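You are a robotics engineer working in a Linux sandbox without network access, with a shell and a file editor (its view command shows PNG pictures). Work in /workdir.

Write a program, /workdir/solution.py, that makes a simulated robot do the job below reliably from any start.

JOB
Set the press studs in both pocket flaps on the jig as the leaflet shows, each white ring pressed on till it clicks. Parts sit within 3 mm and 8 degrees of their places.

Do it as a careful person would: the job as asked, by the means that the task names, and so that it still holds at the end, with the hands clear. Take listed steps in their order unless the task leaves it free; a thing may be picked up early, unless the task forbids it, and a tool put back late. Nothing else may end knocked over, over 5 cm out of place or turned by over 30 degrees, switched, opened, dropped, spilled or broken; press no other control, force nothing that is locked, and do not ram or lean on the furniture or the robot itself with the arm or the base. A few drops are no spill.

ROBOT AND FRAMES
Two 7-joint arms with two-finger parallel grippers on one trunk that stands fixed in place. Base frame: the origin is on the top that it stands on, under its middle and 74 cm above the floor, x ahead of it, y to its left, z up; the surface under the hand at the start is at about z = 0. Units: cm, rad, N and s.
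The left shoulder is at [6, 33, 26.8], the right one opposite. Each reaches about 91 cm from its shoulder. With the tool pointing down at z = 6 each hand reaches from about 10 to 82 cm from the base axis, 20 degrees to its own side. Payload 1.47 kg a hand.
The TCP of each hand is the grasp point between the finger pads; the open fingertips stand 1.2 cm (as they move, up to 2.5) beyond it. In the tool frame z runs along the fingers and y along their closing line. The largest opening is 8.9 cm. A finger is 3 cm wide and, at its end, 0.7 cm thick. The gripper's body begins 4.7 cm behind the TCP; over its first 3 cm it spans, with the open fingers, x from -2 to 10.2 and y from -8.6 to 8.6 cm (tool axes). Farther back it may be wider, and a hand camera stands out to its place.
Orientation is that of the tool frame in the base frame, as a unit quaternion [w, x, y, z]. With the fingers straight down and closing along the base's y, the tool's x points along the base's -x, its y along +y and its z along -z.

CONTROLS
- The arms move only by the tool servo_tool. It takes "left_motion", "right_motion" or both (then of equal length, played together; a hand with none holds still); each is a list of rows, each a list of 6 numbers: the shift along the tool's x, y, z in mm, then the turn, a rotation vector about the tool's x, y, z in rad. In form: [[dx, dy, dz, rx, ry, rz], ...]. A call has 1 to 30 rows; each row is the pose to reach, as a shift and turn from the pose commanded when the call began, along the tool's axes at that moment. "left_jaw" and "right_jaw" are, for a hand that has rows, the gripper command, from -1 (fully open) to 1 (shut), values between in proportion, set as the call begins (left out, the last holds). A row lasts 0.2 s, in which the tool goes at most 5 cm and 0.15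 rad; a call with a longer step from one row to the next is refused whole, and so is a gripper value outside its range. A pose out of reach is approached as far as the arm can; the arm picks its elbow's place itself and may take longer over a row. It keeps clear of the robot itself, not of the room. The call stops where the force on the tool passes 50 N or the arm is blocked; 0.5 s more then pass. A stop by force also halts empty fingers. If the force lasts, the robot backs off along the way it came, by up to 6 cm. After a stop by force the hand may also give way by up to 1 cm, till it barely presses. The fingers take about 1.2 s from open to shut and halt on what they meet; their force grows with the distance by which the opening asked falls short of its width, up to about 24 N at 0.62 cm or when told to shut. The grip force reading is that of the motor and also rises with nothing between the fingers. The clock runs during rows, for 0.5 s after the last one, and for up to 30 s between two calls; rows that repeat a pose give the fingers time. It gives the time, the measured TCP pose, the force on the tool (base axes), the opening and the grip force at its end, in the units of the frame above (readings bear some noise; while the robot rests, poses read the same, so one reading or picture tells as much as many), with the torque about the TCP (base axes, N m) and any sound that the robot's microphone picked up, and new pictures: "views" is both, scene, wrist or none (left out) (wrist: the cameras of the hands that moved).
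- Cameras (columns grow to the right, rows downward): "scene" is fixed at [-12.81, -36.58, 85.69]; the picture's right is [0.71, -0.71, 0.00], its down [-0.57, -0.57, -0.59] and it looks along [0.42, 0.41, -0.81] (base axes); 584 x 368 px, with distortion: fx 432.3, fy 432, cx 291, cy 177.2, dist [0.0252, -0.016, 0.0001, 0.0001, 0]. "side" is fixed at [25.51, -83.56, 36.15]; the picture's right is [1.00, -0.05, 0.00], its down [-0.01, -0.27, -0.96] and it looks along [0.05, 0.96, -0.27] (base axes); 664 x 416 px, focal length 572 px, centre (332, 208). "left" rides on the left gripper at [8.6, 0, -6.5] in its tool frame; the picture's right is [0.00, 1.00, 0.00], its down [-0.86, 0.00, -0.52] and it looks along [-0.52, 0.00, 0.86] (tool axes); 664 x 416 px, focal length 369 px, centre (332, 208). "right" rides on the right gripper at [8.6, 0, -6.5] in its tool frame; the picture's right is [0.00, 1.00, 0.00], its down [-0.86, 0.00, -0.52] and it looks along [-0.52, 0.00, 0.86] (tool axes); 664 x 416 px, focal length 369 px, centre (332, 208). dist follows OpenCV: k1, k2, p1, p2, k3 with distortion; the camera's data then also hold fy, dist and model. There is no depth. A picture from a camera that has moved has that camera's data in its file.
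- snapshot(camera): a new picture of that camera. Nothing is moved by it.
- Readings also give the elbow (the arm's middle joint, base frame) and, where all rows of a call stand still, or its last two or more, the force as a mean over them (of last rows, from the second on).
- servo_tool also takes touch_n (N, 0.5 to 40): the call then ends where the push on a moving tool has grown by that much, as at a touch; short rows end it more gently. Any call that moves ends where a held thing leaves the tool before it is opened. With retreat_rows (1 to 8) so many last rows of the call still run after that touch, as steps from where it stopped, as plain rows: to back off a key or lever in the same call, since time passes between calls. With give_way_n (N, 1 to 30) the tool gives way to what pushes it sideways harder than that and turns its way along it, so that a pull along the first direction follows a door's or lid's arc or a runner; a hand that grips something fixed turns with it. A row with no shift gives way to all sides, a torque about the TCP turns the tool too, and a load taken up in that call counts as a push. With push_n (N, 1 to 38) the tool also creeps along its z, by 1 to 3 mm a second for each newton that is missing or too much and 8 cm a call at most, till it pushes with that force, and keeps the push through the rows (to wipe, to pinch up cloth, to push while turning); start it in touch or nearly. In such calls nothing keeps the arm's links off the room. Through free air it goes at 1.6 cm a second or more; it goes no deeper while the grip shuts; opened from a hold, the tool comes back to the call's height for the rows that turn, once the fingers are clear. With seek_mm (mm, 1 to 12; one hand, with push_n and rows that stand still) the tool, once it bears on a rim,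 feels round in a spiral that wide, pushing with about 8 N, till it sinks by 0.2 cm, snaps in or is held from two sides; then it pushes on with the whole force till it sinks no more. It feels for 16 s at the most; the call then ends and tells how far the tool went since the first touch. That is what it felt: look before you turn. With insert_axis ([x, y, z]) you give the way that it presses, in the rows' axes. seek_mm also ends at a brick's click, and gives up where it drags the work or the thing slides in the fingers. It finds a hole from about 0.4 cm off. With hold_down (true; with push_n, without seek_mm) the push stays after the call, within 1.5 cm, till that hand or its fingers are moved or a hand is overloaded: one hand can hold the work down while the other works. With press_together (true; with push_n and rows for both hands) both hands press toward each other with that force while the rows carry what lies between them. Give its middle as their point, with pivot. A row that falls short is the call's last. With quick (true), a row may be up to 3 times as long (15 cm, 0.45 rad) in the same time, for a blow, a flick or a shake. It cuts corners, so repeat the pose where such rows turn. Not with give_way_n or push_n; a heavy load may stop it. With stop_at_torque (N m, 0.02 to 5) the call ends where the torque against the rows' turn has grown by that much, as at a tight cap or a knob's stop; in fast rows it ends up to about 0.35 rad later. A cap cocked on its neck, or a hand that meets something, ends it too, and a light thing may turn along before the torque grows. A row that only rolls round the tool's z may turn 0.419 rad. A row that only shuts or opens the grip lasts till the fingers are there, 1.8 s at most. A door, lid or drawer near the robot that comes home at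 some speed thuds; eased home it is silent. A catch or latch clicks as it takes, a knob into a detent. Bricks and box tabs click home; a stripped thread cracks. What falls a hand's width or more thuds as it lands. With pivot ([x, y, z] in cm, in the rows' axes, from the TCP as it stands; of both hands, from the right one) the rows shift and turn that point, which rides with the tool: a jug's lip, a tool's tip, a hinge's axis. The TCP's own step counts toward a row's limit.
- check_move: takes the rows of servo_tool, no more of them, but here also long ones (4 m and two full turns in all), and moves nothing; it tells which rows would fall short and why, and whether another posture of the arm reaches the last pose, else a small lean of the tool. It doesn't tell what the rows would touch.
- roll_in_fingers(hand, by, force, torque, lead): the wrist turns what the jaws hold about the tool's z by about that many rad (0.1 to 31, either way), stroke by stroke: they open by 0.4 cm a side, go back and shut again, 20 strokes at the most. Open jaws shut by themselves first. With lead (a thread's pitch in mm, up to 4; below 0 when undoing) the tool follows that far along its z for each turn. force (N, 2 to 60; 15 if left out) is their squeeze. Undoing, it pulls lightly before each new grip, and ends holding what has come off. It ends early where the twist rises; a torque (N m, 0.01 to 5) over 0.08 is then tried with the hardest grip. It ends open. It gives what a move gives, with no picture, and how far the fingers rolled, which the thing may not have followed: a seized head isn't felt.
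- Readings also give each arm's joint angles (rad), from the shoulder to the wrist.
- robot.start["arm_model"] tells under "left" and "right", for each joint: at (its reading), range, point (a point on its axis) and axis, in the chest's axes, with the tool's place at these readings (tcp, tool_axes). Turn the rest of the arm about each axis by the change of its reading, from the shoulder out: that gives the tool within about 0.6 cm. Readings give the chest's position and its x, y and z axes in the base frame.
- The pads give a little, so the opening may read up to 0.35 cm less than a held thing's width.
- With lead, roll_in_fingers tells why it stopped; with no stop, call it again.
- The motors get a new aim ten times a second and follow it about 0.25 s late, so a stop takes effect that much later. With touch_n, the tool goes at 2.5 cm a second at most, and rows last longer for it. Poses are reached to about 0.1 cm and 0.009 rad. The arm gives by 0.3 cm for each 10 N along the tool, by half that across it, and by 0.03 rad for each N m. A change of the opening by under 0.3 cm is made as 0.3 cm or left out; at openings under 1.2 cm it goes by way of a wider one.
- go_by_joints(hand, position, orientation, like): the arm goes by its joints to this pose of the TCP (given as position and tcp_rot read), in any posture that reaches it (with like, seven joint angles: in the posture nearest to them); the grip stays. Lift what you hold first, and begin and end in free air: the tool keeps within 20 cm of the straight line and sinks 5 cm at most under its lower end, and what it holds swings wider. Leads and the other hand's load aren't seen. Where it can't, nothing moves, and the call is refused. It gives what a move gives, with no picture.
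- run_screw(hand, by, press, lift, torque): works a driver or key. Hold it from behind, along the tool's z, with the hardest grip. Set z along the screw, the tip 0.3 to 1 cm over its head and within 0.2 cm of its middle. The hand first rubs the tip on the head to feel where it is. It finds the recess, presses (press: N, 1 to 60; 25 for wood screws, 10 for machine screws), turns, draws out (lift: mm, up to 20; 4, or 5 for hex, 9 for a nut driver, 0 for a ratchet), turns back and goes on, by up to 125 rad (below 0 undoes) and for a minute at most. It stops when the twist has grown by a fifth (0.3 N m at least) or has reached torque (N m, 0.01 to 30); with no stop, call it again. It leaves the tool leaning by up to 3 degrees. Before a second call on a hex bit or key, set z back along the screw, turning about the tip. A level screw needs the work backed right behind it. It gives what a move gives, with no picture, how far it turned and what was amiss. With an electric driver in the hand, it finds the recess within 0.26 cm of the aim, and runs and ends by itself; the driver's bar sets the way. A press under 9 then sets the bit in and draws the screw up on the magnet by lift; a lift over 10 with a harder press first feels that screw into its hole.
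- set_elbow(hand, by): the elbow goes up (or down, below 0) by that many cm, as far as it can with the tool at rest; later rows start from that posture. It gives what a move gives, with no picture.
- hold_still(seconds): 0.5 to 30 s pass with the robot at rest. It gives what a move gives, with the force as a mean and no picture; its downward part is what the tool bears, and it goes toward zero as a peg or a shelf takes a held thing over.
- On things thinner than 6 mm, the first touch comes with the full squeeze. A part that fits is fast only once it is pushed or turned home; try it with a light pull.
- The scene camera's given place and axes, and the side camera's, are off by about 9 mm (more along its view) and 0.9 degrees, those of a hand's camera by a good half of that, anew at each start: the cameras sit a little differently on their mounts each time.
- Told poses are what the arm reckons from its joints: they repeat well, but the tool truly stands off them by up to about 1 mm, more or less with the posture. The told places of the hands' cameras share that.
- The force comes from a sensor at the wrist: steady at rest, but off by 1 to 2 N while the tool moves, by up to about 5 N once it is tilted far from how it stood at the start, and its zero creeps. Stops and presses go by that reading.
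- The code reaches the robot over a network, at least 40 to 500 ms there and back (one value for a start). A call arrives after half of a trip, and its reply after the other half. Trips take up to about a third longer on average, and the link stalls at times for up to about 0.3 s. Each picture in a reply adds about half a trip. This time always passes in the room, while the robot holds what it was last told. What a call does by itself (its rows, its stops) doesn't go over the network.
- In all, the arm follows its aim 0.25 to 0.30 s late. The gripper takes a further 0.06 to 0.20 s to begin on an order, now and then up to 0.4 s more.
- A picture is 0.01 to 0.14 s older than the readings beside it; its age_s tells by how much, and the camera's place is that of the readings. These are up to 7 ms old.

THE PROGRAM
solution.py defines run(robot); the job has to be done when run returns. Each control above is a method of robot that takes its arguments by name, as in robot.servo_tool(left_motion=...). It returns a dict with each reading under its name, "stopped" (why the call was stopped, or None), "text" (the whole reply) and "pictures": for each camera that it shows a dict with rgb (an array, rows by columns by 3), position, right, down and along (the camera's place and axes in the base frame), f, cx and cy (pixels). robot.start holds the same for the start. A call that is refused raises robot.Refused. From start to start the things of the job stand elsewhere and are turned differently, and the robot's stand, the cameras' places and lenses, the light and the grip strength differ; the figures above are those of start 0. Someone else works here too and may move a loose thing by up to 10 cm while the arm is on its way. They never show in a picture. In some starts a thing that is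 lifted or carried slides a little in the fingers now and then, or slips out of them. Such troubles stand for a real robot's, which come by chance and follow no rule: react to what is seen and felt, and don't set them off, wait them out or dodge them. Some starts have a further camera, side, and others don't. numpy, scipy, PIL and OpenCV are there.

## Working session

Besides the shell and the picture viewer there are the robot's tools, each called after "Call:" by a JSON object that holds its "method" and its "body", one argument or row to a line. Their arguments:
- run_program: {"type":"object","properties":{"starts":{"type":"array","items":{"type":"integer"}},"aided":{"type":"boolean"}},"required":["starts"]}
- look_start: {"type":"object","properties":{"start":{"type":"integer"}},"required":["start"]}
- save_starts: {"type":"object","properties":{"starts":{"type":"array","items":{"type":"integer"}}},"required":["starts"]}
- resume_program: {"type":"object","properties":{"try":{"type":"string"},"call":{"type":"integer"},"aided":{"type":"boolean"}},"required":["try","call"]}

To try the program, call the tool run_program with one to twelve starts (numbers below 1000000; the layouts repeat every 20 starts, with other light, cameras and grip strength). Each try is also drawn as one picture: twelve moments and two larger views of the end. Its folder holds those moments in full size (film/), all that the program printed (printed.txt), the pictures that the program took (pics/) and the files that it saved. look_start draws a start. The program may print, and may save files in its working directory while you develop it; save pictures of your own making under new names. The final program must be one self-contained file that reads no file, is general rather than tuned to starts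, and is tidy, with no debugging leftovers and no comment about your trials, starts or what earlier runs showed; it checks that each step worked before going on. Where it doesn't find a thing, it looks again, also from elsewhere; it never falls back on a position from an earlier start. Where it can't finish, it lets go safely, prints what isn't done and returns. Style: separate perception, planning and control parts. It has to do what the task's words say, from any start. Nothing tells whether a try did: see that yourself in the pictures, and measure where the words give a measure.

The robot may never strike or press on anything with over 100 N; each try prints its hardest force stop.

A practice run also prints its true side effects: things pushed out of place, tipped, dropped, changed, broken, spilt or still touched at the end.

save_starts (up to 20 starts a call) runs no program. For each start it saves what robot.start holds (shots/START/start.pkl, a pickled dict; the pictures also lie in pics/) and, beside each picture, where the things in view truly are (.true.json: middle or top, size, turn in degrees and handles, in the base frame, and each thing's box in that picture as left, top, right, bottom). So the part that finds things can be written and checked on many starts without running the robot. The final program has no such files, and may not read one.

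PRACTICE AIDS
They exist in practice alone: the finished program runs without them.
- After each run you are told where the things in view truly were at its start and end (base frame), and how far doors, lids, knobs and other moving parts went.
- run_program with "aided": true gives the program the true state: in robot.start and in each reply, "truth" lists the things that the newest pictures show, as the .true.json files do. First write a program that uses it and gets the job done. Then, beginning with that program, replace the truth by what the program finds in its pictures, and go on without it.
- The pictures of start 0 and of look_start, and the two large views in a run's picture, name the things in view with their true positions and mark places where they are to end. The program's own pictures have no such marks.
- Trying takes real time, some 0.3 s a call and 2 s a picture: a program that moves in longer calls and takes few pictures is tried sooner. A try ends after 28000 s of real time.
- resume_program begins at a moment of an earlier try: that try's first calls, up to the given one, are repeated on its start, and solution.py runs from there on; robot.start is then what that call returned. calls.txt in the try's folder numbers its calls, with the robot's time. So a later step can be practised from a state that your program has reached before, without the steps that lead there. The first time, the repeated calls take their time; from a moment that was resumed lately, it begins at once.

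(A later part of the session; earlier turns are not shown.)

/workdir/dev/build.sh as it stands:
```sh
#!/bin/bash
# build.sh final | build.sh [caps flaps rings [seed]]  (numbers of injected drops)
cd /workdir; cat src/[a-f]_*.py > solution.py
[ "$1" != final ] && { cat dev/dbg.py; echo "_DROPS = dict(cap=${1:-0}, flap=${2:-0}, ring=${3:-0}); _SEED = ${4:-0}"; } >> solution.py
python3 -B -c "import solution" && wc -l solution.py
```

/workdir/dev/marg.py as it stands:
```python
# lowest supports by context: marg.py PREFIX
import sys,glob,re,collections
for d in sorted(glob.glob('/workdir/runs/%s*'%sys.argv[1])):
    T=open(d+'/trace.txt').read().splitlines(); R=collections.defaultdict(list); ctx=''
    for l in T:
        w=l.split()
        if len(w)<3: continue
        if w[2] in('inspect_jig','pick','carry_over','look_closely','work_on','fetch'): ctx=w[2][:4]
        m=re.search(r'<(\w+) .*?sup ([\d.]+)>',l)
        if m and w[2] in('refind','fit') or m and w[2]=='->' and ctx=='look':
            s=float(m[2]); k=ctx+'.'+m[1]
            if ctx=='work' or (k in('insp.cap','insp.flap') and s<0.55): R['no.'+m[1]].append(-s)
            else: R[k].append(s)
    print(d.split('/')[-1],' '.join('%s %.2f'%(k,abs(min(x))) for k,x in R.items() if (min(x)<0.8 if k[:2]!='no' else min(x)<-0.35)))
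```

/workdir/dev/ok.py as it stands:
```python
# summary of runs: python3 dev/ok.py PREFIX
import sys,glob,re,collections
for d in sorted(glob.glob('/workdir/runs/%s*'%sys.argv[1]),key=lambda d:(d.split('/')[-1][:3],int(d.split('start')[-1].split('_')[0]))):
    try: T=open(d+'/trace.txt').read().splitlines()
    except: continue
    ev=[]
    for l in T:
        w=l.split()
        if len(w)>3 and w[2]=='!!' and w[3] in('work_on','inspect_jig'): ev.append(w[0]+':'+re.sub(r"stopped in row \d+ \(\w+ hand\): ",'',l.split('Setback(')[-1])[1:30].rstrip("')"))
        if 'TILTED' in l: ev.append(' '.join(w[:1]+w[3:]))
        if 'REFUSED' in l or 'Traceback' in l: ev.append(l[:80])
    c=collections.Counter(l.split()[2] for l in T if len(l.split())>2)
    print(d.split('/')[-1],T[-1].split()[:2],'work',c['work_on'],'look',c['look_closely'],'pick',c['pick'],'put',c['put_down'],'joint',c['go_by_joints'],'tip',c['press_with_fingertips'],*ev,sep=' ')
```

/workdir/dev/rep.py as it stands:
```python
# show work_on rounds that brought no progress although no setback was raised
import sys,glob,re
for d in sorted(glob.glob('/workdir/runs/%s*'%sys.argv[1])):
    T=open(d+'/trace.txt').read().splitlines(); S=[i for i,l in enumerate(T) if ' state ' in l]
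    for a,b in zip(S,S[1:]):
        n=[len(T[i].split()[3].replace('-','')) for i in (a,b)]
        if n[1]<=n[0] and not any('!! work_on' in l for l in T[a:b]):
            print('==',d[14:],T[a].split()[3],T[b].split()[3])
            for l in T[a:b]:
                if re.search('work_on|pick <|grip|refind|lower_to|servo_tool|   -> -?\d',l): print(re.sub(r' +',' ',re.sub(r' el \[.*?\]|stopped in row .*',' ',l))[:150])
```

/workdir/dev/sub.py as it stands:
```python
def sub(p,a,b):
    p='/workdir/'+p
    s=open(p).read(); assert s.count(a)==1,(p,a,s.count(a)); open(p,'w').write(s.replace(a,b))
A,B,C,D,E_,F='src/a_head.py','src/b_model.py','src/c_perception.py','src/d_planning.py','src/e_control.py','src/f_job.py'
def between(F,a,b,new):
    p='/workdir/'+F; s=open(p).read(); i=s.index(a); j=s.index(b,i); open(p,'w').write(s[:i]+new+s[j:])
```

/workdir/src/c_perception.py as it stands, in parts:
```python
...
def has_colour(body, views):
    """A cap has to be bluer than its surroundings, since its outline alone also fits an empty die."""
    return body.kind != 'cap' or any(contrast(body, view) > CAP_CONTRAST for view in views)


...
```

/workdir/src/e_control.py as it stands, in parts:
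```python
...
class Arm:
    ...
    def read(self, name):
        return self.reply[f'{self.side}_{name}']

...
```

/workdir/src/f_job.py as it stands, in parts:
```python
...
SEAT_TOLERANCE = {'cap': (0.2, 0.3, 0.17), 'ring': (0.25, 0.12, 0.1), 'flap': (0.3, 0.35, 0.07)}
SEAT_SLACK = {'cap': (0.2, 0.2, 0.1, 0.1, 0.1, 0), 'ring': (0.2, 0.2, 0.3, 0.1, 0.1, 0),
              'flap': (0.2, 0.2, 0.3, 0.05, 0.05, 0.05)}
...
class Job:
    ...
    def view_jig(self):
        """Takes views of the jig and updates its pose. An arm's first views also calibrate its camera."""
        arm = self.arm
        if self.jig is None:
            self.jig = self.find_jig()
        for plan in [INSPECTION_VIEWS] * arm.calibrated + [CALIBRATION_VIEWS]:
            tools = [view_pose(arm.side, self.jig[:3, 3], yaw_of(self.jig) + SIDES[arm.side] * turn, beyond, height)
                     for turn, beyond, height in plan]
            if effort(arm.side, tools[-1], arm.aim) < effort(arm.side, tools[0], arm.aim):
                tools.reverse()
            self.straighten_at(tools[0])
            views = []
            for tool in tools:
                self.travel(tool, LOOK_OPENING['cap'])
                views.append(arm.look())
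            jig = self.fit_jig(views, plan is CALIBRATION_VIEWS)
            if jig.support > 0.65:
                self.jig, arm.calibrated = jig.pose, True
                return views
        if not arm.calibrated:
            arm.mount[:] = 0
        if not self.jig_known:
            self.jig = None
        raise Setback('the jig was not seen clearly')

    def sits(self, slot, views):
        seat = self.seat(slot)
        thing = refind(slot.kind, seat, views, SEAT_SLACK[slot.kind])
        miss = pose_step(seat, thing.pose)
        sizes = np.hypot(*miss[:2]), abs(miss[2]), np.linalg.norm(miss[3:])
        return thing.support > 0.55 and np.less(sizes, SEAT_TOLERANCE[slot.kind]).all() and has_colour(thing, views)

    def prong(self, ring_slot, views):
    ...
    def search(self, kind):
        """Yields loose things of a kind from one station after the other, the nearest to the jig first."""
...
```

Call:
{"method": "run_program", "body": {
  "starts": [109,110,111,112,113,114,115,116,117,118,119,120]
}}

```text
start 109: the program ran to its end; ended at 695 s after 370 calls; force stops 0; side effects: none; picture: runs/038_start109/film.png
truly, at the start (base frame, cm): sewn pocket flap middle [42.2, 9.5, 2.4], turned -87.0 degrees; sewn pocket flap middle [42.2, -28.5, 2.4], turned -93.0 degrees; stud cap middle [19.2, 16.7, 1.0], turned 154.0 degrees; stud cap middle [16.5, -15.0, 0.7], turned 130.0 degrees; stud cap middle [44.5, -2.3, 1.6], turned 98.0 degrees; stud cap middle [46.0, -17.8, 1.6], turned 83.0 degrees; stud ring middle [25.7, -25.0, 1.9], turned -90.0 degrees; stud ring middle [25.7, -31.0, 1.9], turned -90.0 degrees; stud ring middle [31.7, -25.0, 1.9], turned -90.0 degrees; stud ring middle [31.7, -31.0, 1.9], turned -90.0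 degrees; stud jig middle [31.2, -9.5, 2.5], turned -90.0 degrees; press stud board middle [36.2, -9.5, 1.2], turned -90.0 degrees; press stud leaflet middle [63.6, -8.2, 13.3], turned -90.0 degrees
truly, at the end (base frame, cm): sewn pocket flap middle [35.6, -9.4, 3.8], turned -89.0 degrees; sewn pocket flap middle [27.2, -9.5, 3.8], turned -89.0 degrees; stud cap middle [26.0, -6.3, 4.0], turned 1.0 degrees; stud cap middle [34.4, -12.7, 4.0], turned 161.0 degrees; stud cap middle [34.4, -6.3, 4.0], turned 157.0 degrees; stud cap middle [26.1, -12.7, 4.0], turned 165.0 degrees; stud ring middle [34.4, -12.7, 4.3], turned -92.0 degrees; stud ring middle [26.1, -12.7, 4.3], turned -90.0 degrees; stud ring middle [34.4, -6.3, 4.3], turned -90.0 degrees; stud ring middle [26.0, -6.3, 4.3], turned -88.0 degrees; stud jig middle [31.2, -9.5, 2.5], turned -90.0 degrees; press stud board middle [36.2, -9.5, 1.2], turned -90.0 degrees; press stud leaflet middle [63.6, -8.2, 13.3], turned -90.0 degrees
All four press studs are set.

start 110: the program ran to its end; ended at 485 s after 308 calls; force stops 0; side effects: none; picture: runs/038_start110/film.png
truly, at the start (base frame, cm): sewn pocket flap middle [37.2, 19.5, 2.4], turned -87.0 degrees; sewn pocket flap middle [37.2, -18.5, 2.4], turned -93.0 degrees; stud cap middle [24.1, 22.0, 1.6], turned -56.0 degrees; stud cap middle [16.2, 12.2, 1.6], turned 33.0 degrees; stud cap middle [45.5, 22.3, 1.6], turned 157.0 degrees; stud cap middle [29.8, 13.6, 1.6], turned 16.0 degrees; stud ring middle [20.7, -15.0, 1.9], turned -90.0 degrees; stud ring middle [20.7, -21.0, 1.9], turned -90.0 degrees; stud ring middle [26.7, -15.0, 1.9], turned -90.0 degrees; stud ring middle [26.7, -21.0, 1.9], turned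 -90.0 degrees; press stud leaflet middle [59.5, -2.2, 13.3], turned -91.0 degrees; press stud board middle [31.2, 0.5, 1.2], turned -90.0 degrees; stud jig middle [26.2, 0.5, 2.5], turned -90.0 degrees
truly, at the end (base frame, cm): sewn pocket flap middle [30.5, 0.5, 3.8], turned -90.0 degrees; sewn pocket flap middle [22.1, 0.4, 3.8], turned -90.0 degrees; stud cap middle [29.3, -2.7, 4.0], turned 72.0 degrees; stud cap middle [21.0, -2.8, 4.0], turned 63.0 degrees; stud cap middle [21.0, 3.6, 4.0], turned -154.0 degrees; stud cap middle [29.3, 3.7, 4.0], turned 56.0 degrees; stud ring middle [29.3, -2.7, 4.3], turned -90.0 degrees; stud ring middle [21.0, -2.8, 4.3], turned -91.0 degrees; stud ring middle [29.3, 3.7, 4.3], turned -89.0 degrees; stud ring middle [21.0, 3.6, 4.3], turned -94.0 degrees; stud jig middle [26.2, 0.5, 2.5], turned -90.0 degrees; press stud board middle [31.2, 0.5, 1.2], turned -90.0 degrees; press stud leaflet middle [59.5, -2.2, 13.3], turned -91.0 degrees
All four press studs are set.

start 111: the program ran to its end; ended at 554 s after 307 calls; force stops 0; side effects: none; picture: runs/038_start111/film.png
truly, at the start (base frame, cm): sewn pocket flap middle [37.2, 9.5, 2.4], turned -87.0 degrees; sewn pocket flap middle [37.2, -28.5, 2.4], turned -93.0 degrees; stud cap middle [17.9, 2.4, 1.6], turned 131.0 degrees; stud cap middle [24.4, 17.3, 1.6], turned -85.0 degrees; stud cap middle [46.1, 0.0, 1.6], turned 120.0 degrees; stud cap middle [45.7, -12.0, 1.6], turned -176.0 degrees; stud ring middle [20.7, -25.0, 1.9], turned -90.0 degrees; stud ring middle [20.7, -31.0, 1.9], turned -90.0 degrees; stud ring middle [26.7, -25.0, 1.9], turned -90.0 degrees; stud ring middle [26.7, -31.0, 1.9], turned -90.0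 degrees; press stud leaflet middle [59.3, -5.9, 13.3], turned -88.0 degrees; press stud board middle [31.2, -9.5, 1.2], turned -90.0 degrees; stud jig middle [26.2, -9.5, 2.5], turned -90.0 degrees
truly, at the end (base frame, cm): sewn pocket flap middle [30.7, -9.4, 3.8], turned -90.0 degrees; sewn pocket flap middle [22.2, -9.6, 3.8], turned -89.0 degrees; stud cap middle [21.0, -6.3, 4.0], turned -171.0 degrees; stud cap middle [21.0, -12.7, 4.0], turned -43.0 degrees; stud cap middle [29.4, -12.6, 4.0], turned 149.0 degrees; stud cap middle [29.4, -6.2, 4.0], turned -90.0 degrees; stud ring middle [21.0, -6.3, 4.3], turned -92.0 degrees; stud ring middle [21.0, -12.7, 4.3], turned -88.0 degrees; stud ring middle [29.4, -6.2, 4.3], turned -90.0 degrees; stud ring middle [29.4, -12.6, 4.3], turned -91.0 degrees; stud jig middle [26.2, -9.5, 2.5], turned -90.0 degrees; press stud board middle [31.2, -9.5, 1.2], turned -90.0 degrees; press stud leaflet middle [59.3, -5.9, 13.3], turned -88.0 degrees
All four press studs are set.

start 112: the program ran to its end; ended at 417 s after 297 calls; force stops 0; side effects: none; picture: runs/038_start112/film.png
truly, at the start (base frame, cm): sewn pocket flap middle [42.2, 19.5, 2.4], turned -87.0 degrees; sewn pocket flap middle [42.2, -18.5, 2.4], turned -93.0 degrees; stud cap middle [17.0, 1.0, 0.7], turned -26.0 degrees; stud cap middle [21.5, 13.5, 1.6], turned 137.0 degrees; stud cap middle [48.4, 9.9, 1.6], turned 89.0 degrees; stud cap middle [44.6, 1.2, 1.6], turned -95.0 degrees; stud ring middle [25.7, -15.0, 1.9], turned -90.0 degrees; stud ring middle [25.7, -21.0, 1.9], turned -90.0 degrees; stud ring middle [31.7, -15.0, 1.9], turned -90.0 degrees; stud ring middle [31.7, -21.0, 1.9], turned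 -90.0 degrees; press stud leaflet middle [64.8, 0.9, 13.3], turned -91.0 degrees; press stud board middle [36.2, 0.5, 1.2], turned -90.0 degrees; stud jig middle [31.2, 0.5, 2.5], turned -90.0 degrees
truly, at the end (base frame, cm): sewn pocket flap middle [35.6, 0.4, 3.8], turned -92.0 degrees; sewn pocket flap middle [27.1, 0.4, 3.8], turned -89.0 degrees; stud cap middle [25.9, 3.7, 4.0], turned 45.0 degrees; stud cap middle [26.0, -2.7, 4.0], turned 169.0 degrees; stud cap middle [34.3, -2.7, 4.0], turned 139.0 degrees; stud cap middle [34.4, 3.7, 4.0], turned -37.0 degrees; stud ring middle [34.3, -2.7, 4.3], turned -91.0 degrees; stud ring middle [26.0, -2.7, 4.3], turned -86.0 degrees; stud ring middle [34.4, 3.7, 4.3], turned -88.0 degrees; stud ring middle [25.9, 3.7, 4.3], turned -92.0 degrees; stud jig middle [31.2, 0.5, 2.5], turned -90.0 degrees; press stud board middle [36.2, 0.5, 1.2], turned -90.0 degrees; press stud leaflet middle [64.8, 0.9, 13.3], turned -91.0 degrees
All four press studs are set.

start 113: the program ran to its end; ended at 563 s after 311 calls; force stops 0; side effects: none; picture: runs/038_start113/film.png
truly, at the start (base frame, cm): sewn pocket flap middle [42.2, 24.5, 2.4], turned -87.0 degrees; sewn pocket flap middle [42.2, -13.5, 2.4], turned -93.0 degrees; stud cap middle [18.6, -1.0, 0.7], turned -102.0 degrees; stud cap middle [24.0, 24.2, 1.6], turned -132.0 degrees; stud cap middle [36.2, 22.9, 1.6], turned 121.0 degrees; stud cap middle [45.4, 10.5, 1.6], turned 8.0 degrees; stud ring middle [25.7, -10.0, 1.9], turned -90.0 degrees; stud ring middle [25.7, -16.0, 1.9], turned -90.0 degrees; stud ring middle [31.7, -10.0, 1.9], turned -90.0 degrees; stud ring middle [31.7, -16.0, 1.9], turned -90.0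 degrees; stud jig middle [31.2, 5.5, 2.5], turned -90.0 degrees; press stud board middle [36.2, 5.5, 1.2], turned -90.0 degrees; press stud leaflet middle [64.2, 3.9, 13.3], turned -92.0 degrees
truly, at the end (base frame, cm): sewn pocket flap middle [35.6, 5.5, 3.8], turned -90.0 degrees; sewn pocket flap middle [27.3, 5.6, 3.8], turned -90.0 degrees; stud cap middle [34.5, 2.3, 4.0], turned 56.0 degrees; stud cap middle [26.0, 2.4, 4.0], turned -20.0 degrees; stud cap middle [26.0, 8.8, 4.0], turned 161.0 degrees; stud cap middle [34.4, 8.7, 4.0], turned 68.0 degrees; stud ring middle [34.5, 2.3, 4.3], turned -90.0 degrees; stud ring middle [26.0, 2.4, 4.3], turned -88.0 degrees; stud ring middle [34.4, 8.7, 4.3], turned -90.0 degrees; stud ring middle [26.0, 8.8, 4.3], turned -91.0 degrees; stud jig middle [31.2, 5.5, 2.5], turned -90.0 degrees; press stud board middle [36.2, 5.5, 1.2], turned -90.0 degrees; press stud leaflet middle [64.2, 3.9, 13.3], turned -92.0 degrees
All four press studs are set.

start 114: the program ran to its end; ended at 622 s after 394 calls; force stops 0; side effects: none; picture: runs/038_start114/film.png
truly, at the start (base frame, cm): sewn pocket flap middle [37.2, 14.5, 2.4], turned -87.0 degrees; sewn pocket flap middle [37.2, -23.5, 2.4], turned -93.0 degrees; stud cap middle [24.6, 24.4, 1.6], turned -172.0 degrees; stud cap middle [12.8, -2.8, 0.7], turned 101.0 degrees; stud cap middle [29.4, 11.1, 1.6], turned 109.0 degrees; stud cap middle [40.2, 0.6, 1.6], turned -132.0 degrees; stud ring middle [20.7, -20.0, 1.9], turned -90.0 degrees; stud ring middle [20.7, -26.0, 1.9], turned -90.0 degrees; stud ring middle [26.7, -20.0, 1.9], turned -90.0 degrees; stud ring middle [26.7, -26.0, 1.9], turned -90.0 degrees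; press stud leaflet middle [59.0, -5.6, 13.3], turned -89.0 degrees; stud jig middle [26.2, -4.5, 2.5], turned -90.0 degrees; press stud board middle [31.2, -4.5, 1.2], turned -90.0 degrees
truly, at the end (base frame, cm): sewn pocket flap middle [30.7, -4.6, 3.8], turned -90.0 degrees; sewn pocket flap middle [22.2, -4.5, 3.8], turned -89.0 degrees; stud cap middle [21.0, -1.2, 4.0], turned -123.0 degrees; stud cap middle [21.1, -7.7, 4.0], turned -98.0 degrees; stud cap middle [29.5, -1.3, 4.0], turned 150.0 degrees; stud cap middle [29.5, -7.7, 4.0], turned -80.0 degrees; stud ring middle [21.0, -1.2, 4.3], turned -92.0 degrees; stud ring middle [21.1, -7.7, 4.3], turned -69.0 degrees; stud ring middle [29.5, -1.3, 4.3], turned -87.0 degrees; stud ring middle [29.5, -7.7, 4.3], turned -90.0 degrees; stud jig middle [26.2, -4.5, 2.5], turned -90.0 degrees; press stud board middle [31.2, -4.5, 1.2], turned -90.0 degrees; press stud leaflet middle [59.0, -5.6, 13.3], turned -89.0 degrees
Trying again: the cap is not in the fingers
Trying again: stopped in row 5 (left hand): the held thing left the tool; the commanded pose is now the measured one
All four press studs are set.

start 115: the program ran to its end; ended at 552 s after 335 calls; force stops 0; side effects: none; picture: runs/038_start115/film.png
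truly, at the start (base frame, cm): sewn pocket flap middle [42.2, 24.5, 2.4], turned -87.0 degrees; sewn pocket flap middle [42.2, -13.5, 2.4], turned -93.0 degrees; stud cap middle [30.4, 33.8, 1.6], turned 77.0 degrees; stud cap middle [25.8, 31.0, 1.6], turned -117.0 degrees; stud cap middle [49.4, 13.2, 1.6], turned -98.0 degrees; stud cap middle [49.6, 20.4, 1.6], turned -149.0 degrees; stud ring middle [25.7, -10.0, 1.9], turned -90.0 degrees; stud ring middle [25.7, -16.0, 1.9], turned -90.0 degrees; stud ring middle [31.7, -10.0, 1.9], turned -90.0 degrees; stud ring middle [31.7, -16.0, 1.9], turned -90.0 degrees; press stud leaflet middle [64.2, 4.1, 13.3], turned -91.0 degrees; press stud board middle [36.2, 5.5, 1.2], turned -90.0 degrees; stud jig middle [31.2, 5.5, 2.5], turned -90.0 degrees
truly, at the end (base frame, cm): sewn pocket flap middle [35.6, 5.6, 3.8], turned -90.0 degrees; sewn pocket flap middle [27.1, 5.4, 3.8], turned -90.0 degrees; stud cap middle [26.0, 8.7, 4.0], turned 120.0 degrees; stud cap middle [26.0, 2.3, 4.0], turned -45.0 degrees; stud cap middle [34.4, 8.8, 4.0], turned -40.0 degrees; stud cap middle [34.4, 2.4, 4.0], turned -91.0 degrees; stud ring middle [34.4, 2.4, 4.3], turned -86.0 degrees; stud ring middle [26.0, 2.3, 4.3], turned -86.0 degrees; stud ring middle [34.4, 8.8, 4.3], turned -91.0 degrees; stud ring middle [26.0, 8.7, 4.3], turned -89.0 degrees; stud jig middle [31.2, 5.5, 2.5], turned -90.0 degrees; press stud board middle [36.2, 5.5, 1.2], turned -90.0 degrees; press stud leaflet middle [64.2, 4.1, 13.3], turned -91.0 degrees
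All four press studs are set.

start 116: the program ran to its end; ended at 509 s after 319 calls; force stops 0; side effects: none; picture: runs/038_start116/film.png
truly, at the start (base frame, cm): sewn pocket flap middle [42.2, 4.5, 2.4], turned -87.0 degrees; sewn pocket flap middle [42.2, -33.5, 2.4], turned -93.0 degrees; stud cap middle [18.1, 6.3, 0.7], turned 149.0 degrees; stud cap middle [19.1, -22.8, 0.7], turned -34.0 degrees; stud cap middle [51.4, 2.2, 1.6], turned -163.0 degrees; stud cap middle [45.2, -11.2, 1.6], turned 83.0 degrees; stud ring middle [25.7, -30.0, 1.9], turned -90.0 degrees; stud ring middle [25.7, -36.0, 1.9], turned -90.0 degrees; stud ring middle [31.7, -30.0, 1.9], turned -90.0 degrees; stud ring middle [31.7, -36.0, 1.9], turned -90.0 degrees; stud jig middle [31.2, -14.5, 2.5], turned -90.0 degrees; press stud board middle [36.2, -14.5, 1.2], turned -90.0 degrees; press stud leaflet middle [64.6, -15.6, 13.3], turned -89.0 degrees
truly, at the end (base frame, cm): sewn pocket flap middle [35.6, -14.4, 3.8], turned -89.0 degrees; sewn pocket flap middle [27.1, -14.5, 3.8], turned -90.0 degrees; stud cap middle [25.9, -17.7, 4.0], turned -95.0 degrees; stud cap middle [25.9, -11.3, 4.0], turned 137.0 degrees; stud cap middle [34.3, -17.7, 4.0], turned -178.0 degrees; stud cap middle [34.3, -11.3, 4.0], turned 146.0 degrees; stud ring middle [34.3, -17.7, 4.3], turned -90.0 degrees; stud ring middle [25.9, -17.7, 4.3], turned -88.0 degrees; stud ring middle [34.3, -11.3, 4.3], turned -90.0 degrees; stud ring middle [25.9, -11.3, 4.3], turned -88.0 degrees; stud jig middle [31.2, -14.5, 2.5], turned -90.0 degrees; press stud board middle [36.2, -14.5, 1.2], turned -90.0 degrees; press stud leaflet middle [64.6, -15.6, 13.3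], turned -89.0 degrees
All four press studs are set.

start 117: the program ran to its end; ended at 557 s after 369 calls; force stops 0; side effects: none; picture: runs/038_start117/film.png
truly, at the start (base frame, cm): sewn pocket flap middle [42.2, 19.5, 2.4], turned -87.0 degrees; sewn pocket flap middle [42.2, -18.5, 2.4], turned -93.0 degrees; stud cap middle [16.6, -6.2, 0.7], turned 104.0 degrees; stud cap middle [19.2, -15.2, 1.0], turned 40.0 degrees; stud cap middle [49.5, 3.8, 1.6], turned 51.0 degrees; stud cap middle [46.4, -2.8, 1.6], turned 147.0 degrees; stud ring middle [25.7, -15.0, 1.9], turned -90.0 degrees; stud ring middle [25.7, -21.0, 1.9], turned -90.0 degrees; stud ring middle [31.7, -15.0, 1.9], turned -90.0 degrees; stud ring middle [31.7, -21.0, 1.9], turned -90.0 degrees; press stud leaflet middle [64.2, -3.3, 13.3], turned -91.0 degrees; stud jig middle [31.2, 0.5, 2.5], turned -90.0 degrees; press stud board middle [36.2, 0.5, 1.2], turned -90.0 degrees
truly, at the end (base frame, cm): sewn pocket flap middle [35.7, 0.6, 3.8], turned -90.0 degrees; sewn pocket flap middle [27.3, 0.6, 3.8], turned -90.0 degrees; stud cap middle [34.5, 3.8, 4.0], turned 132.0 degrees; stud cap middle [26.0, 3.8, 4.0], turned 86.0 degrees; stud cap middle [26.1, -2.6, 4.0], turned 110.0 degrees; stud cap middle [34.5, -2.6, 4.0], turned -124.0 degrees; stud ring middle [34.5, -2.6, 4.3], turned -70.0 degrees; stud ring middle [26.1, -2.6, 4.3], turned -90.0 degrees; stud ring middle [34.5, 3.8, 4.3], turned -94.0 degrees; stud ring middle [26.0, 3.8, 4.3], turned -87.0 degrees; stud jig middle [31.2, 0.5, 2.5], turned -90.0 degrees; press stud board middle [36.2, 0.5, 1.2], turned -90.0 degrees; press stud leaflet middle [64.2, -3.3, 13.3],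 turned -91.0 degrees
Trying again: stopped in row 8 (right hand): the held thing left the tool; the commanded pose is now the measured one
Trying again: stopped in row 6 (right hand): the held thing left the tool; the commanded pose is now the measured one
All four press studs are set.

start 118: the program ran to its end; ended at 485 s after 310 calls; force stops 0; side effects: none; picture: runs/038_start118/film.png
truly, at the start (base frame, cm): sewn pocket flap middle [42.2, 19.5, 2.4], turned -87.0 degrees; sewn pocket flap middle [42.2, -18.5, 2.4], turned -93.0 degrees; stud cap middle [18.8, 13.2, 0.7], turned -16.0 degrees; stud cap middle [19.0, 26.9, 0.7], turned -54.0 degrees; stud cap middle [51.4, 3.7, 1.6], turned 23.0 degrees; stud cap middle [31.4, 13.1, 1.6], turned 66.0 degrees; stud ring middle [25.7, -15.0, 1.9], turned -90.0 degrees; stud ring middle [25.7, -21.0, 1.9], turned -90.0 degrees; stud ring middle [31.7, -15.0, 1.9], turned -90.0 degrees; stud ring middle [31.7, -21.0, 1.9], turned -90.0 degrees; stud jig middle [31.2, 0.5, 2.5], turned -90.0 degrees; press stud board middle [36.2, 0.5, 1.2], turned -90.0 degrees; press stud leaflet middle [63.7, 0.5, 13.3], turned -90.0 degrees
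truly, at the end (base frame, cm): sewn pocket flap middle [35.6, 0.6, 3.8], turned -90.0 degrees; sewn pocket flap middle [27.2, 0.5, 3.8], turned -90.0 degrees; stud cap middle [34.4, -2.6, 4.0], turned 136.0 degrees; stud cap middle [26.0, 3.7, 4.0], turned 144.0 degrees; stud cap middle [26.0, -2.7, 4.0], turned 32.0 degrees; stud cap middle [34.4, 3.8, 4.0], turned 113.0 degrees; stud ring middle [34.4, -2.6, 4.3], turned -87.0 degrees; stud ring middle [26.0, -2.7, 4.3], turned -90.0 degrees; stud ring middle [34.4, 3.8, 4.3], turned -93.0 degrees; stud ring middle [26.0, 3.7, 4.3], turned -93.0 degrees; stud jig middle [31.2, 0.5, 2.5], turned -90.0 degrees; press stud board middle [36.2, 0.5, 1.2], turned -90.0 degrees; press stud leaflet middle [63.7, 0.5, 13.3], turned -90.0 degrees
All four press studs are set.

start 119: the program ran to its end; ended at 463 s after 329 calls; force stops 0; side effects: none; picture: runs/038_start119/film.png
truly, at the start (base frame, cm): sewn pocket flap middle [42.2, 19.5, 2.4], turned -87.0 degrees; sewn pocket flap middle [42.2, -18.5, 2.4], turned -93.0 degrees; stud cap middle [17.9, 15.5, 0.7], turned -108.0 degrees; stud cap middle [25.1, 12.4, 1.6], turned 100.0 degrees; stud cap middle [31.7, 22.0, 2.4], turned -90.0 degrees; stud cap middle [36.4, 20.3, 1.6], turned -86.0 degrees; stud ring middle [25.7, -15.0, 1.9], turned -90.0 degrees; stud ring middle [25.7, -21.0, 1.9], turned -90.0 degrees; stud ring middle [31.7, -15.0, 1.9], turned -90.0 degrees; stud ring middle [31.7, -21.0, 1.9], turned -90.0 degrees; stud jig middle [31.2, 0.5, 2.5], turned -90.0 degrees; press stud board middle [36.2, 0.5, 1.2], turned -90.0 degrees; press stud leaflet middle [64.4, -2.0, 13.3], turned -91.0 degrees
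truly, at the end (base frame, cm): sewn pocket flap middle [35.5, 0.5, 3.8], turned -90.0 degrees; sewn pocket flap middle [27.2, 0.4, 3.8], turned -91.0 degrees; stud cap middle [26.1, -2.7, 4.0], turned 20.0 degrees; stud cap middle [34.4, 3.7, 4.0], turned 142.0 degrees; stud cap middle [26.1, 3.7, 4.0], turned -51.0 degrees; stud cap middle [34.4, -2.6, 4.0], turned -14.0 degrees; stud ring middle [34.4, -2.6, 4.3], turned -91.0 degrees; stud ring middle [26.1, -2.7, 4.3], turned -94.0 degrees; stud ring middle [34.4, 3.7, 4.3], turned -87.0 degrees; stud ring middle [26.1, 3.7, 4.3], turned -93.0 degrees; stud jig middle [31.2, 0.5, 2.5], turned -90.0 degrees; press stud board middle [36.2, 0.5, 1.2], turned -90.0 degrees; press stud leaflet middle [64.4, -2.0, 13.3], turned -91.0 degrees
Trying again: the cap is not in the fingers
All four press studs are set.

start 120: the program ran to its end; ended at 614 s after 327 calls; force stops 0; side effects: none; picture: runs/038_start120/film.png
truly, at the start (base frame, cm): sewn pocket flap middle [37.2, 14.5, 2.4], turned -87.0 degrees; sewn pocket flap middle [37.2, -23.5, 2.4], turned -93.0 degrees; stud cap middle [19.3, 22.8, 1.6], turned 38.0 degrees; stud cap middle [11.2, -12.9, 0.7], turned 34.0 degrees; stud cap middle [26.7, 17.0, 2.4], turned -90.0 degrees; stud cap middle [43.7, 13.9, 1.6], turned 101.0 degrees; stud ring middle [20.7, -20.0, 1.9], turned -90.0 degrees; stud ring middle [20.7, -26.0, 1.9], turned -90.0 degrees; stud ring middle [26.7, -20.0, 1.9], turned -90.0 degrees; stud ring middle [26.7, -26.0, 1.9], turned -90.0 degrees; press stud leaflet middle [58.9, -5.2, 13.3], turned -91.0 degrees; stud jig middle [26.2, -4.5, 2.5], turned -90.0 degrees; press stud board middle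 [31.2, -4.5, 1.2], turned -90.0 degrees
truly, at the end (base frame, cm): sewn pocket flap middle [30.7, -4.5, 3.8], turned -90.0 degrees; sewn pocket flap middle [22.2, -4.5, 3.8], turned -89.0 degrees; stud cap middle [21.0, -7.7, 4.0], turned 167.0 degrees; stud cap middle [21.0, -1.2, 4.0], turned 74.0 degrees; stud cap middle [29.5, -1.3, 4.0], turned -49.0 degrees; stud cap middle [29.5, -7.7, 4.0], turned 155.0 degrees; stud ring middle [21.0, -1.2, 4.3], turned -92.0 degrees; stud ring middle [21.0, -7.7, 4.3], turned -88.0 degrees; stud ring middle [29.5, -1.3, 4.3], turned -88.0 degrees; stud ring middle [29.5, -7.7, 4.3], turned -87.0 degrees; stud jig middle [26.2, -4.5, 2.5], turned -90.0 degrees; press stud board middle [31.2, -4.5, 1.2], turned -90.0 degrees; press stud leaflet middle [58.9, -5.2, 13.3], turned -91.0 degrees
All four press studs are set.
```

```bash
cd /workdir; python dev/ok.py 038; python dev/marg.py 038; python dev/rep.py 038; for s in 114 119; do n=$(grep -n "not in the fingers" runs/038_start$s/trace.txt | head -1 | cut -d: -f1); sed -n "$((n-8)),$((n+1))p" runs/038_start$s/trace.txt | cut -c1-200; done; for d in runs/038_*; do grep -c "snap" $d/trace.txt; done | tr '\n' ' '
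```

```text
038_start109 ['369', '690'] work 10 look 12 pick 11 put 1 joint 7 tip 0
038_start110 ['307', '481'] work 10 look 10 pick 10 put 0 joint 7 tip 0
038_start111 ['306', '550'] work 10 look 10 pick 10 put 0 joint 4 tip 0
038_start112 ['296', '414'] work 10 look 10 pick 10 put 0 joint 4 tip 0
038_start113 ['310', '558'] work 10 look 11 pick 11 put 0 joint 5 tip 0
038_start114 ['393', '618'] work 12 look 13 pick 13 put 1 joint 9 tip 0 32:the cap is not in the fingers 317:the held thing left the tool;
038_start115 ['334', '548'] work 10 look 11 pick 10 put 0 joint 9 tip 0
038_start116 ['318', '505'] work 10 look 10 pick 10 put 0 joint 8 tip 0
038_start117 ['368', '554'] work 13 look 12 pick 12 put 1 joint 5 tip 1 65:the held thing left the tool; 124:the held thing left the tool;
038_start118 ['309', '481'] work 10 look 10 pick 10 put 0 joint 5 tip 0
038_start119 ['328', '459'] work 11 look 12 pick 11 put 0 joint 4 tip 0 115:the cap is not in the fingers
038_start120 ['326', '609'] work 10 look 10 pick 10 put 0 joint 7 tip 0
038_start109 insp.jig 0.74 no.cap 0.53 insp.cap 0.56 insp.flap 0.70 carr.ring 0.61 fetc.jig 0.20
038_start110 insp.jig 0.66 no.cap 0.36 insp.flap 0.73 carr.ring 0.66 fetc.jig 0.52
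038_start111 insp.jig 0.70 insp.flap 0.77 carr.ring 0.67 fetc.jig 0.14
038_start112 insp.jig 0.61 insp.flap 0.65 carr.ring 0.57
038_start113 pick.cap 0.00 insp.flap 0.73 carr.ring 0.62
038_start114 insp.jig 0.69 no.cap 0.43 insp.flap 0.68 carr.ring 0.60 fetc.jig 0.45
038_start115 fetc.jig 0.48 insp.flap 0.79 carr.ring 0.62
038_start116 insp.jig 0.61 no.cap 0.38 fetc.jig 0.51 carr.ring 0.72
038_start117 insp.jig 0.70 insp.flap 0.67 no.ring 0.95 carr.ring 0.56
038_start118 insp.jig 0.53 insp.flap 0.71 carr.ring 0.62
038_start119 insp.jig 0.59 no.cap 0.48 insp.flap 0.79 carr.ring 0.53
038_start120 insp.jig 0.59 insp.flap 0.67 carr.ring 0.62 fetc.jig 0.52
== 038_start117 ccccff---- ccccff----
241 361 work_on the far left ring
241 361 refind [v63 v64] <ring [34.18 3.68 4.45] yaw -0 tilt 2.6 sup 0.09> step [-0.34 -0.14 -0.03 0.04 0.02 -0. ]
251 372 pick <ring [ 31.82 -14.93 1.83] yaw -0 tilt 0.0 sup 0.93> <grasp [ 31.82 -14.93 4.16] y-50 l-0 open 3.0 cost 0.0>
253 376 refind [v68] <ring [ 31.81 -14.93 1.83] yaw -0 tilt 0.0 sup 0.96> step [-0.01 0. -0. 0. 0. 0. ]
255 381 servo_tool right [31.82, -14.88, 4.15] F [0.2, -0.1, 0.1] w 1.87 27.8 None 
256 383 grip [-0.02 0. 2.32] axis [ 0. 0. -1.]
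258 386 refind [v69] <ring [34.55 3.87 6.83] yaw -50 tilt 0.5 sup 0.71> step [ 0.03 0.04 0.12 -0. 0.01 0. ]
258 386 grip [-0.05 0.04 2.19] axis [-0.01 0. -1. ]
258 386 refind [v69] <prong [34.52 3.88 3.55] yaw -0 tilt 0.0 sup 1.00> step [ 0. 0.06 0. 0. 0. -0. ]
258 386 lower_to [34.45 3.9 6.47] y-50 l-0 1.40 0.20
260 391 servo_tool right [34.47, 3.9, 6.45] F [-0.4, -0.4, 0.7] w 1.83 27.8 
260 391 -> -0.02
261 392 servo_tool right [34.51, 3.95, 6.42] F [-7.2, -8.7, 21.8] w 1.83 28.5 None 
262 394 servo_tool right [34.49, 3.97, 6.38] F [-9.2, -10.9, 29.9] w 1.83 27.4 None 
264 397 servo_tool right [34.47, 3.93, 6.4] F [-0.2, 0.0, 0.1] w 2.77 0.1 None 
271 406 refind [v70 v71] <ring [34.53 3.92 4.46] yaw -0 tilt 1.0 sup 0.95> step [0.03 0.09 0.18 0. 0.02 0. ]
271 406 refind [v70 v71] <flap [27.36 0.61 3.72] yaw -0 tilt 0.6 sup 0.82> step [ 0.05 -0.03 -0.02 0.01 -0.01 0. ]
271 406 refind [v70 v71] <flap [35.83 0.71 3.77] yaw -0 tilt 2.2 sup 0.75> step [ 0.12 0.09 0.03 0.01 -0.04 0. ]
 21    32   spot_loose v6 -> [<cap [40.2   0.6   1.15] yaw -0 tilt 0.0 sup 0.00> <cap [29.36 11.1   1.15] yaw -0 tilt 0.0 sup 0.00> <cap [24.51 24.4   1.15] yaw -0 tilt 0.0 sup 0.00> <flap [37.32 14.5
 21    32   take <cap [40.2   0.6   1.15] yaw -0 tilt 0.0 sup 0.00>
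 21    32    use right
 21    32    look_closely <cap [40.2   0.6   1.15] yaw -0 tilt 0.0 sup 0.00>
 27    39     -> <cap [40.23  0.54  1.13] yaw -0 tilt 0.0 sup 1.00>
 28    39    pick <cap [40.23  0.54  1.13] yaw -0 tilt 0.0 sup 1.00> <grasp [40.68 -0.24  3.88] y-60 l-0 open 1.6 cost 0.0>
 30    41     refind [v9] <cap [40.24  0.52  1.13] yaw -0 tilt 0.0 sup 1.00> step [ 0.02 -0.02 -0.    0.    0.    0.  ]
 32    46     servo_tool right [40.67, -0.31, 3.83] F [0.1, -0.3, 0.4] w 0.0 22.8 el [15.61, -21.8, 52.7]  None 
 32    46     !! pick Setback('the cap is not in the fingers')
 32    46    !! take Setback('the cap is not in the fingers')
102   142   spot_loose v28 -> [<cap [17.99 15.49  0.25] yaw -0 tilt 0.0 sup 0.00> <flap [ 42.69 -19.08   2.4 ] yaw -0 tilt 0.0 sup 0.29> <flap [42.69 19.92  2.4 ] yaw -0 tilt 0.0 sup 0.27> <ring [ 25.
102   142   take <cap [17.99 15.49  0.25] yaw -0 tilt 0.0 sup 0.00>
102   142    use right
102   142    look_closely <cap [17.99 15.49  0.25] yaw -0 tilt 0.0 sup 0.00>
109   150     -> <cap [18.02 15.51  0.24] yaw -0 tilt 0.0 sup 1.00>
110   150    pick <cap [18.02 15.51  0.24] yaw -0 tilt 0.0 sup 1.00> <grasp [17.57 14.73  2.98] y-120 l-0 open 1.6 cost 0.0>
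113   157     refind [v31] <cap [17.99 15.49  0.24] yaw -0 tilt 0.0 sup 1.00> step [-0.03 -0.02 -0.    0.    0.    0.  ]
115   162     servo_tool right [17.57, 14.72, 2.96] F [0.0, -0.7, 0.4] w 0.0 21.6 el [7.71, -16.81, 51.7]  None 
115   162     !! pick Setback('the cap is not in the fingers')
115   162    !! take Setback('the cap is not in the fingers')
4 4 4 4 4 4 4 4 4 4 4 4 /workdir/dev/rep.py:10: SyntaxWarning: invalid escape sequence '\d'
  if re.search('work_on|pick <|grip|refind|lower_to|servo_tool|   -> -?\d',l): print(re.sub(r' +',' ',re.sub(r' el \[.*?\]|stopped in row .*',' ',l))[:150])
```

```bash
cd /workdir; sed -i "s/re.search('work_on|pick/re.search(r'work_on|pick/" dev/rep.py; cat > dev/marg2.py <<'E'
# final jig supports etc: marg2.py PREFIX...
import sys,glob,re,collections
for p in sys.argv[1:]:
  for d in sorted(glob.glob('/workdir/runs/%s*'%p)):
    T=open(d+'/trace.txt').read().splitlines(); J=[];P=[];M=[]
    for i,l in enumerate(T):
        m=re.search(r' fit \[(.*?)\] \[<jig .*?sup ([\d.]+)>',l)
        if m and ' fit [' not in T[i+1]: J.append((float(m[2]),len(m[1].split())))
        m=re.search(r'refind .*<prong .*?sup ([\d.]+)>',l)
        if m: P.append(float(m[1]))
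        m=re.search(r'-> <(\w+) .*?sup ([\d.]+)>',l)
        if m: M.append((float(m[2]),m[1]))
    print(d.split('/')[-1],'jig',sorted(J)[:2],'prong',min(P),'measure',min(M))
E
python dev/marg2.py 038 035; for s in 114 119; do n=$(grep -n "not in the fingers" runs/038_start$s/trace.txt | head -1 | cut -d: -f1); tail -n +$n runs/038_start$s/trace.txt | grep spot_loose | head -2 | grep -o "<cap [^>]*\]" | tr '\n' ' '; echo; done
```

```text
038_start109 jig [(0.9, 2), (0.9, 2)] prong 1.0 measure (0.0, 'cap')
038_start110 jig [(0.86, 2), (0.86, 2)] prong 0.95 measure (0.87, 'flap')
038_start111 jig [(0.95, 2), (0.95, 5)] prong 1.0 measure (0.96, 'ring')
038_start112 jig [(0.87, 2), (0.87, 2)] prong 1.0 measure (0.93, 'ring')
038_start113 jig [(0.87, 2), (0.9, 2)] prong 1.0 measure (0.93, 'flap')
038_start114 jig [(0.87, 2), (0.87, 2)] prong 0.95 measure (0.0, 'ring')
038_start115 jig [(0.87, 5), (0.88, 2)] prong 1.0 measure (0.94, 'flap')
038_start116 jig [(0.78, 2), (0.85, 5)] prong 1.0 measure (0.91, 'cap')
038_start117 jig [(0.71, 2), (0.76, 2)] prong 1.0 measure (0.92, 'ring')
038_start118 jig [(0.88, 2), (0.88, 2)] prong 1.0 measure (0.91, 'cap')
038_start119 jig [(0.92, 2), (0.93, 2)] prong 1.0 measure (0.95, 'ring')
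038_start120 jig [(0.89, 2), (0.9, 2)] prong 1.0 measure (0.94, 'ring')
035_start50 jig [(0.94, 2), (0.94, 5)] prong 1.0 measure (0.97, 'flap')
035_start51 jig [(0.81, 2), (0.81, 2)] prong 1.0 measure (0.94, 'flap')
035_start53 jig [(0.9, 2), (0.9, 5)] prong 1.0 measure (0.94, 'flap')
035_start54 jig [(0.76, 2), (0.8, 2)] prong 0.91 measure (0.91, 'flap')
035_start55 jig [(0.89, 2), (0.89, 2)] prong 1.0 measure (0.95, 'flap')
035_start56 jig [(0.81, 2), (0.83, 2)] prong 1.0 measure (0.92, 'cap')
035_start57 jig [(0.87, 2), (0.88, 2)] prong 0.94 measure (0.0, 'cap')
035_start58 jig [(0.84, 2), (0.86, 5)] prong 1.0 measure (0.93, 'flap')
035_start59 jig [(0.89, 2), (0.9, 2)] prong 1.0 measure (0.87, 'ring')
035_start60 jig [(0.8, 5), (0.81, 2)] prong 1.0 measure (0.87, 'flap')
035_start61 jig [(0.86, 2), (0.86, 5)] prong 0.86 measure (0.94, 'flap')
035_start62 jig [(0.84, 2), (0.87, 2)] prong 1.0 measure (0.94, 'flap')
<cap [43.04  5.66  1.15] <cap [29.35 11.13  1.15] <cap [24.52 24.42  1.15] <cap [43.03  5.66  1.15] <cap [24.49 24.45  1.15] 
<cap [11.66 10.75  0.25] <cap [26.06  3.62  3.75] 
```

```bash
cd /workdir; python dev/marg2.py 030; cat > dev/t38.py <<'E'
import sys,glob,re,collections,numpy as np
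R=collections.defaultdict(list)
for d in sorted(glob.glob('/workdir/runs/0[23][0-9]_start*')):
    try: T=open(d+'/trace.txt').read().splitlines()
    except: continue
    blk=[]
    for l in T:
        w=l.split()
        if len(w)<3: continue
        if w[2]=='inspect_jig': blk=[]
        m=re.search(r'refind \[v\d+ v\d+.*?\] <(\w+) \[(.*?)\] .*?sup ([\d.]+)> step \[(.*?)\]',l)
        if m: blk.append((m[1],float(m[3]),np.array(m[4].split(),float),d[14:],w[0]))
        if w[2]=='state':
            for k,s,st,dd,c in blk:
                tol={'cap': (0.2, 0.3, 0.17), 'ring': (0.25, 0.12, 0.1), 'flap': (0.3, 0.35, 0.07),'prong':(.3,1,1)}[k]
                sz=np.hypot(*st[:2]),abs(st[2]),np.linalg.norm(st[3:])
                if np.less(sz,tol).all(): R[k].append((s,dd,c,np.array(sz)))
for k,x in R.items():
    s=np.array([e[0] for e in x]); print(k,len(s),np.histogram(s,np.arange(0.25,1.06,0.05))[0])
    good=[e for e in x if e[0]>0.62]; print('   sizes 99%',np.percentile([e[3] for e in good],[95,99,100],axis=0).round(3).tolist())
print(np.arange(0.25,1.01,0.05).round(2))
print([e[:3] for e in R['flap'] if e[0]<0.64][:30])
E
python dev/t38.py
```

```text
030_start216 jig [(0.81, 2), (0.82, 2)] prong 0.97 measure (0.91, 'flap')
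030_start223 jig [(0.93, 2), (0.93, 2)] prong 1.0 measure (0.89, 'ring')
030_start231 jig [(0.87, 2), (0.88, 2)] prong 1.0 measure (0.95, 'ring')
030_start286 jig [(0.84, 2), (0.86, 2)] prong 1.0 measure (0.96, 'ring')
030_start289 jig [(0.87, 2), (0.87, 2)] prong 1.0 measure (0.0, 'cap')
030_start297 jig [(0.85, 2), (0.9, 2)] prong 0.86 measure (0.0, 'cap')
030_start49 jig [(0.89, 2), (0.89, 2)] prong 1.0 measure (0.0, 'cap')
cap 1047 [ 59  23  16  12  13  26  11   6   4   1   3   3   0   3  51 816]
   sizes 99% [[0.067, 0.08, 0.064], [0.079, 0.12, 0.087], [0.177, 0.22, 0.127]]
flap 846 [  0   0   0   0   0   0   0   2  26 111 196 212 164  91  44   0]
   sizes 99% [[0.163, 0.09, 0.032], [0.179, 0.13, 0.039], [0.206, 0.14, 0.042]]
prong 216 [  0   0   0   0   0   0   0   0   0   0   1   0   0   2   3 210]
   sizes 99% [[0.074, 0.0, 0.0], [0.09, 0.0, 0.0], [0.106, 0.0, 0.0]]
[0.25 0.3  0.35 0.4  0.45 0.5  0.55 0.6  0.65 0.7  0.75 0.8  0.85 0.9
 0.95 1.  ]
[]
```

```bash
cd /workdir/dev; python - <<'E'
from sub import *
sub(F,'''SEAT_SLACK = {''','''SEAT_SUPPORT = {'cap': 0.55, 'ring': 0.55, 'flap': 0.4}
SEAT_SLACK = {''')
sub(F,'''        return thing.support > 0.55 and np.less(sizes, SEAT_TOLERANCE[slot.kind]).all() and has_colour(thing, views)
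''','''        seen = thing.support > SEAT_SUPPORT[slot.kind] and has_colour(thing, views)
        return seen and np.less(sizes, SEAT_TOLERANCE[slot.kind]).all()
''')
sub(F,'''            if jig.support > 0.65:
''','''            if jig.support > (0.55 if arm.calibrated else 0.65):
''')
E
cd ..; dev/build.sh; cp -r src bak/src_0510
```

```text
1662 solution.py
```

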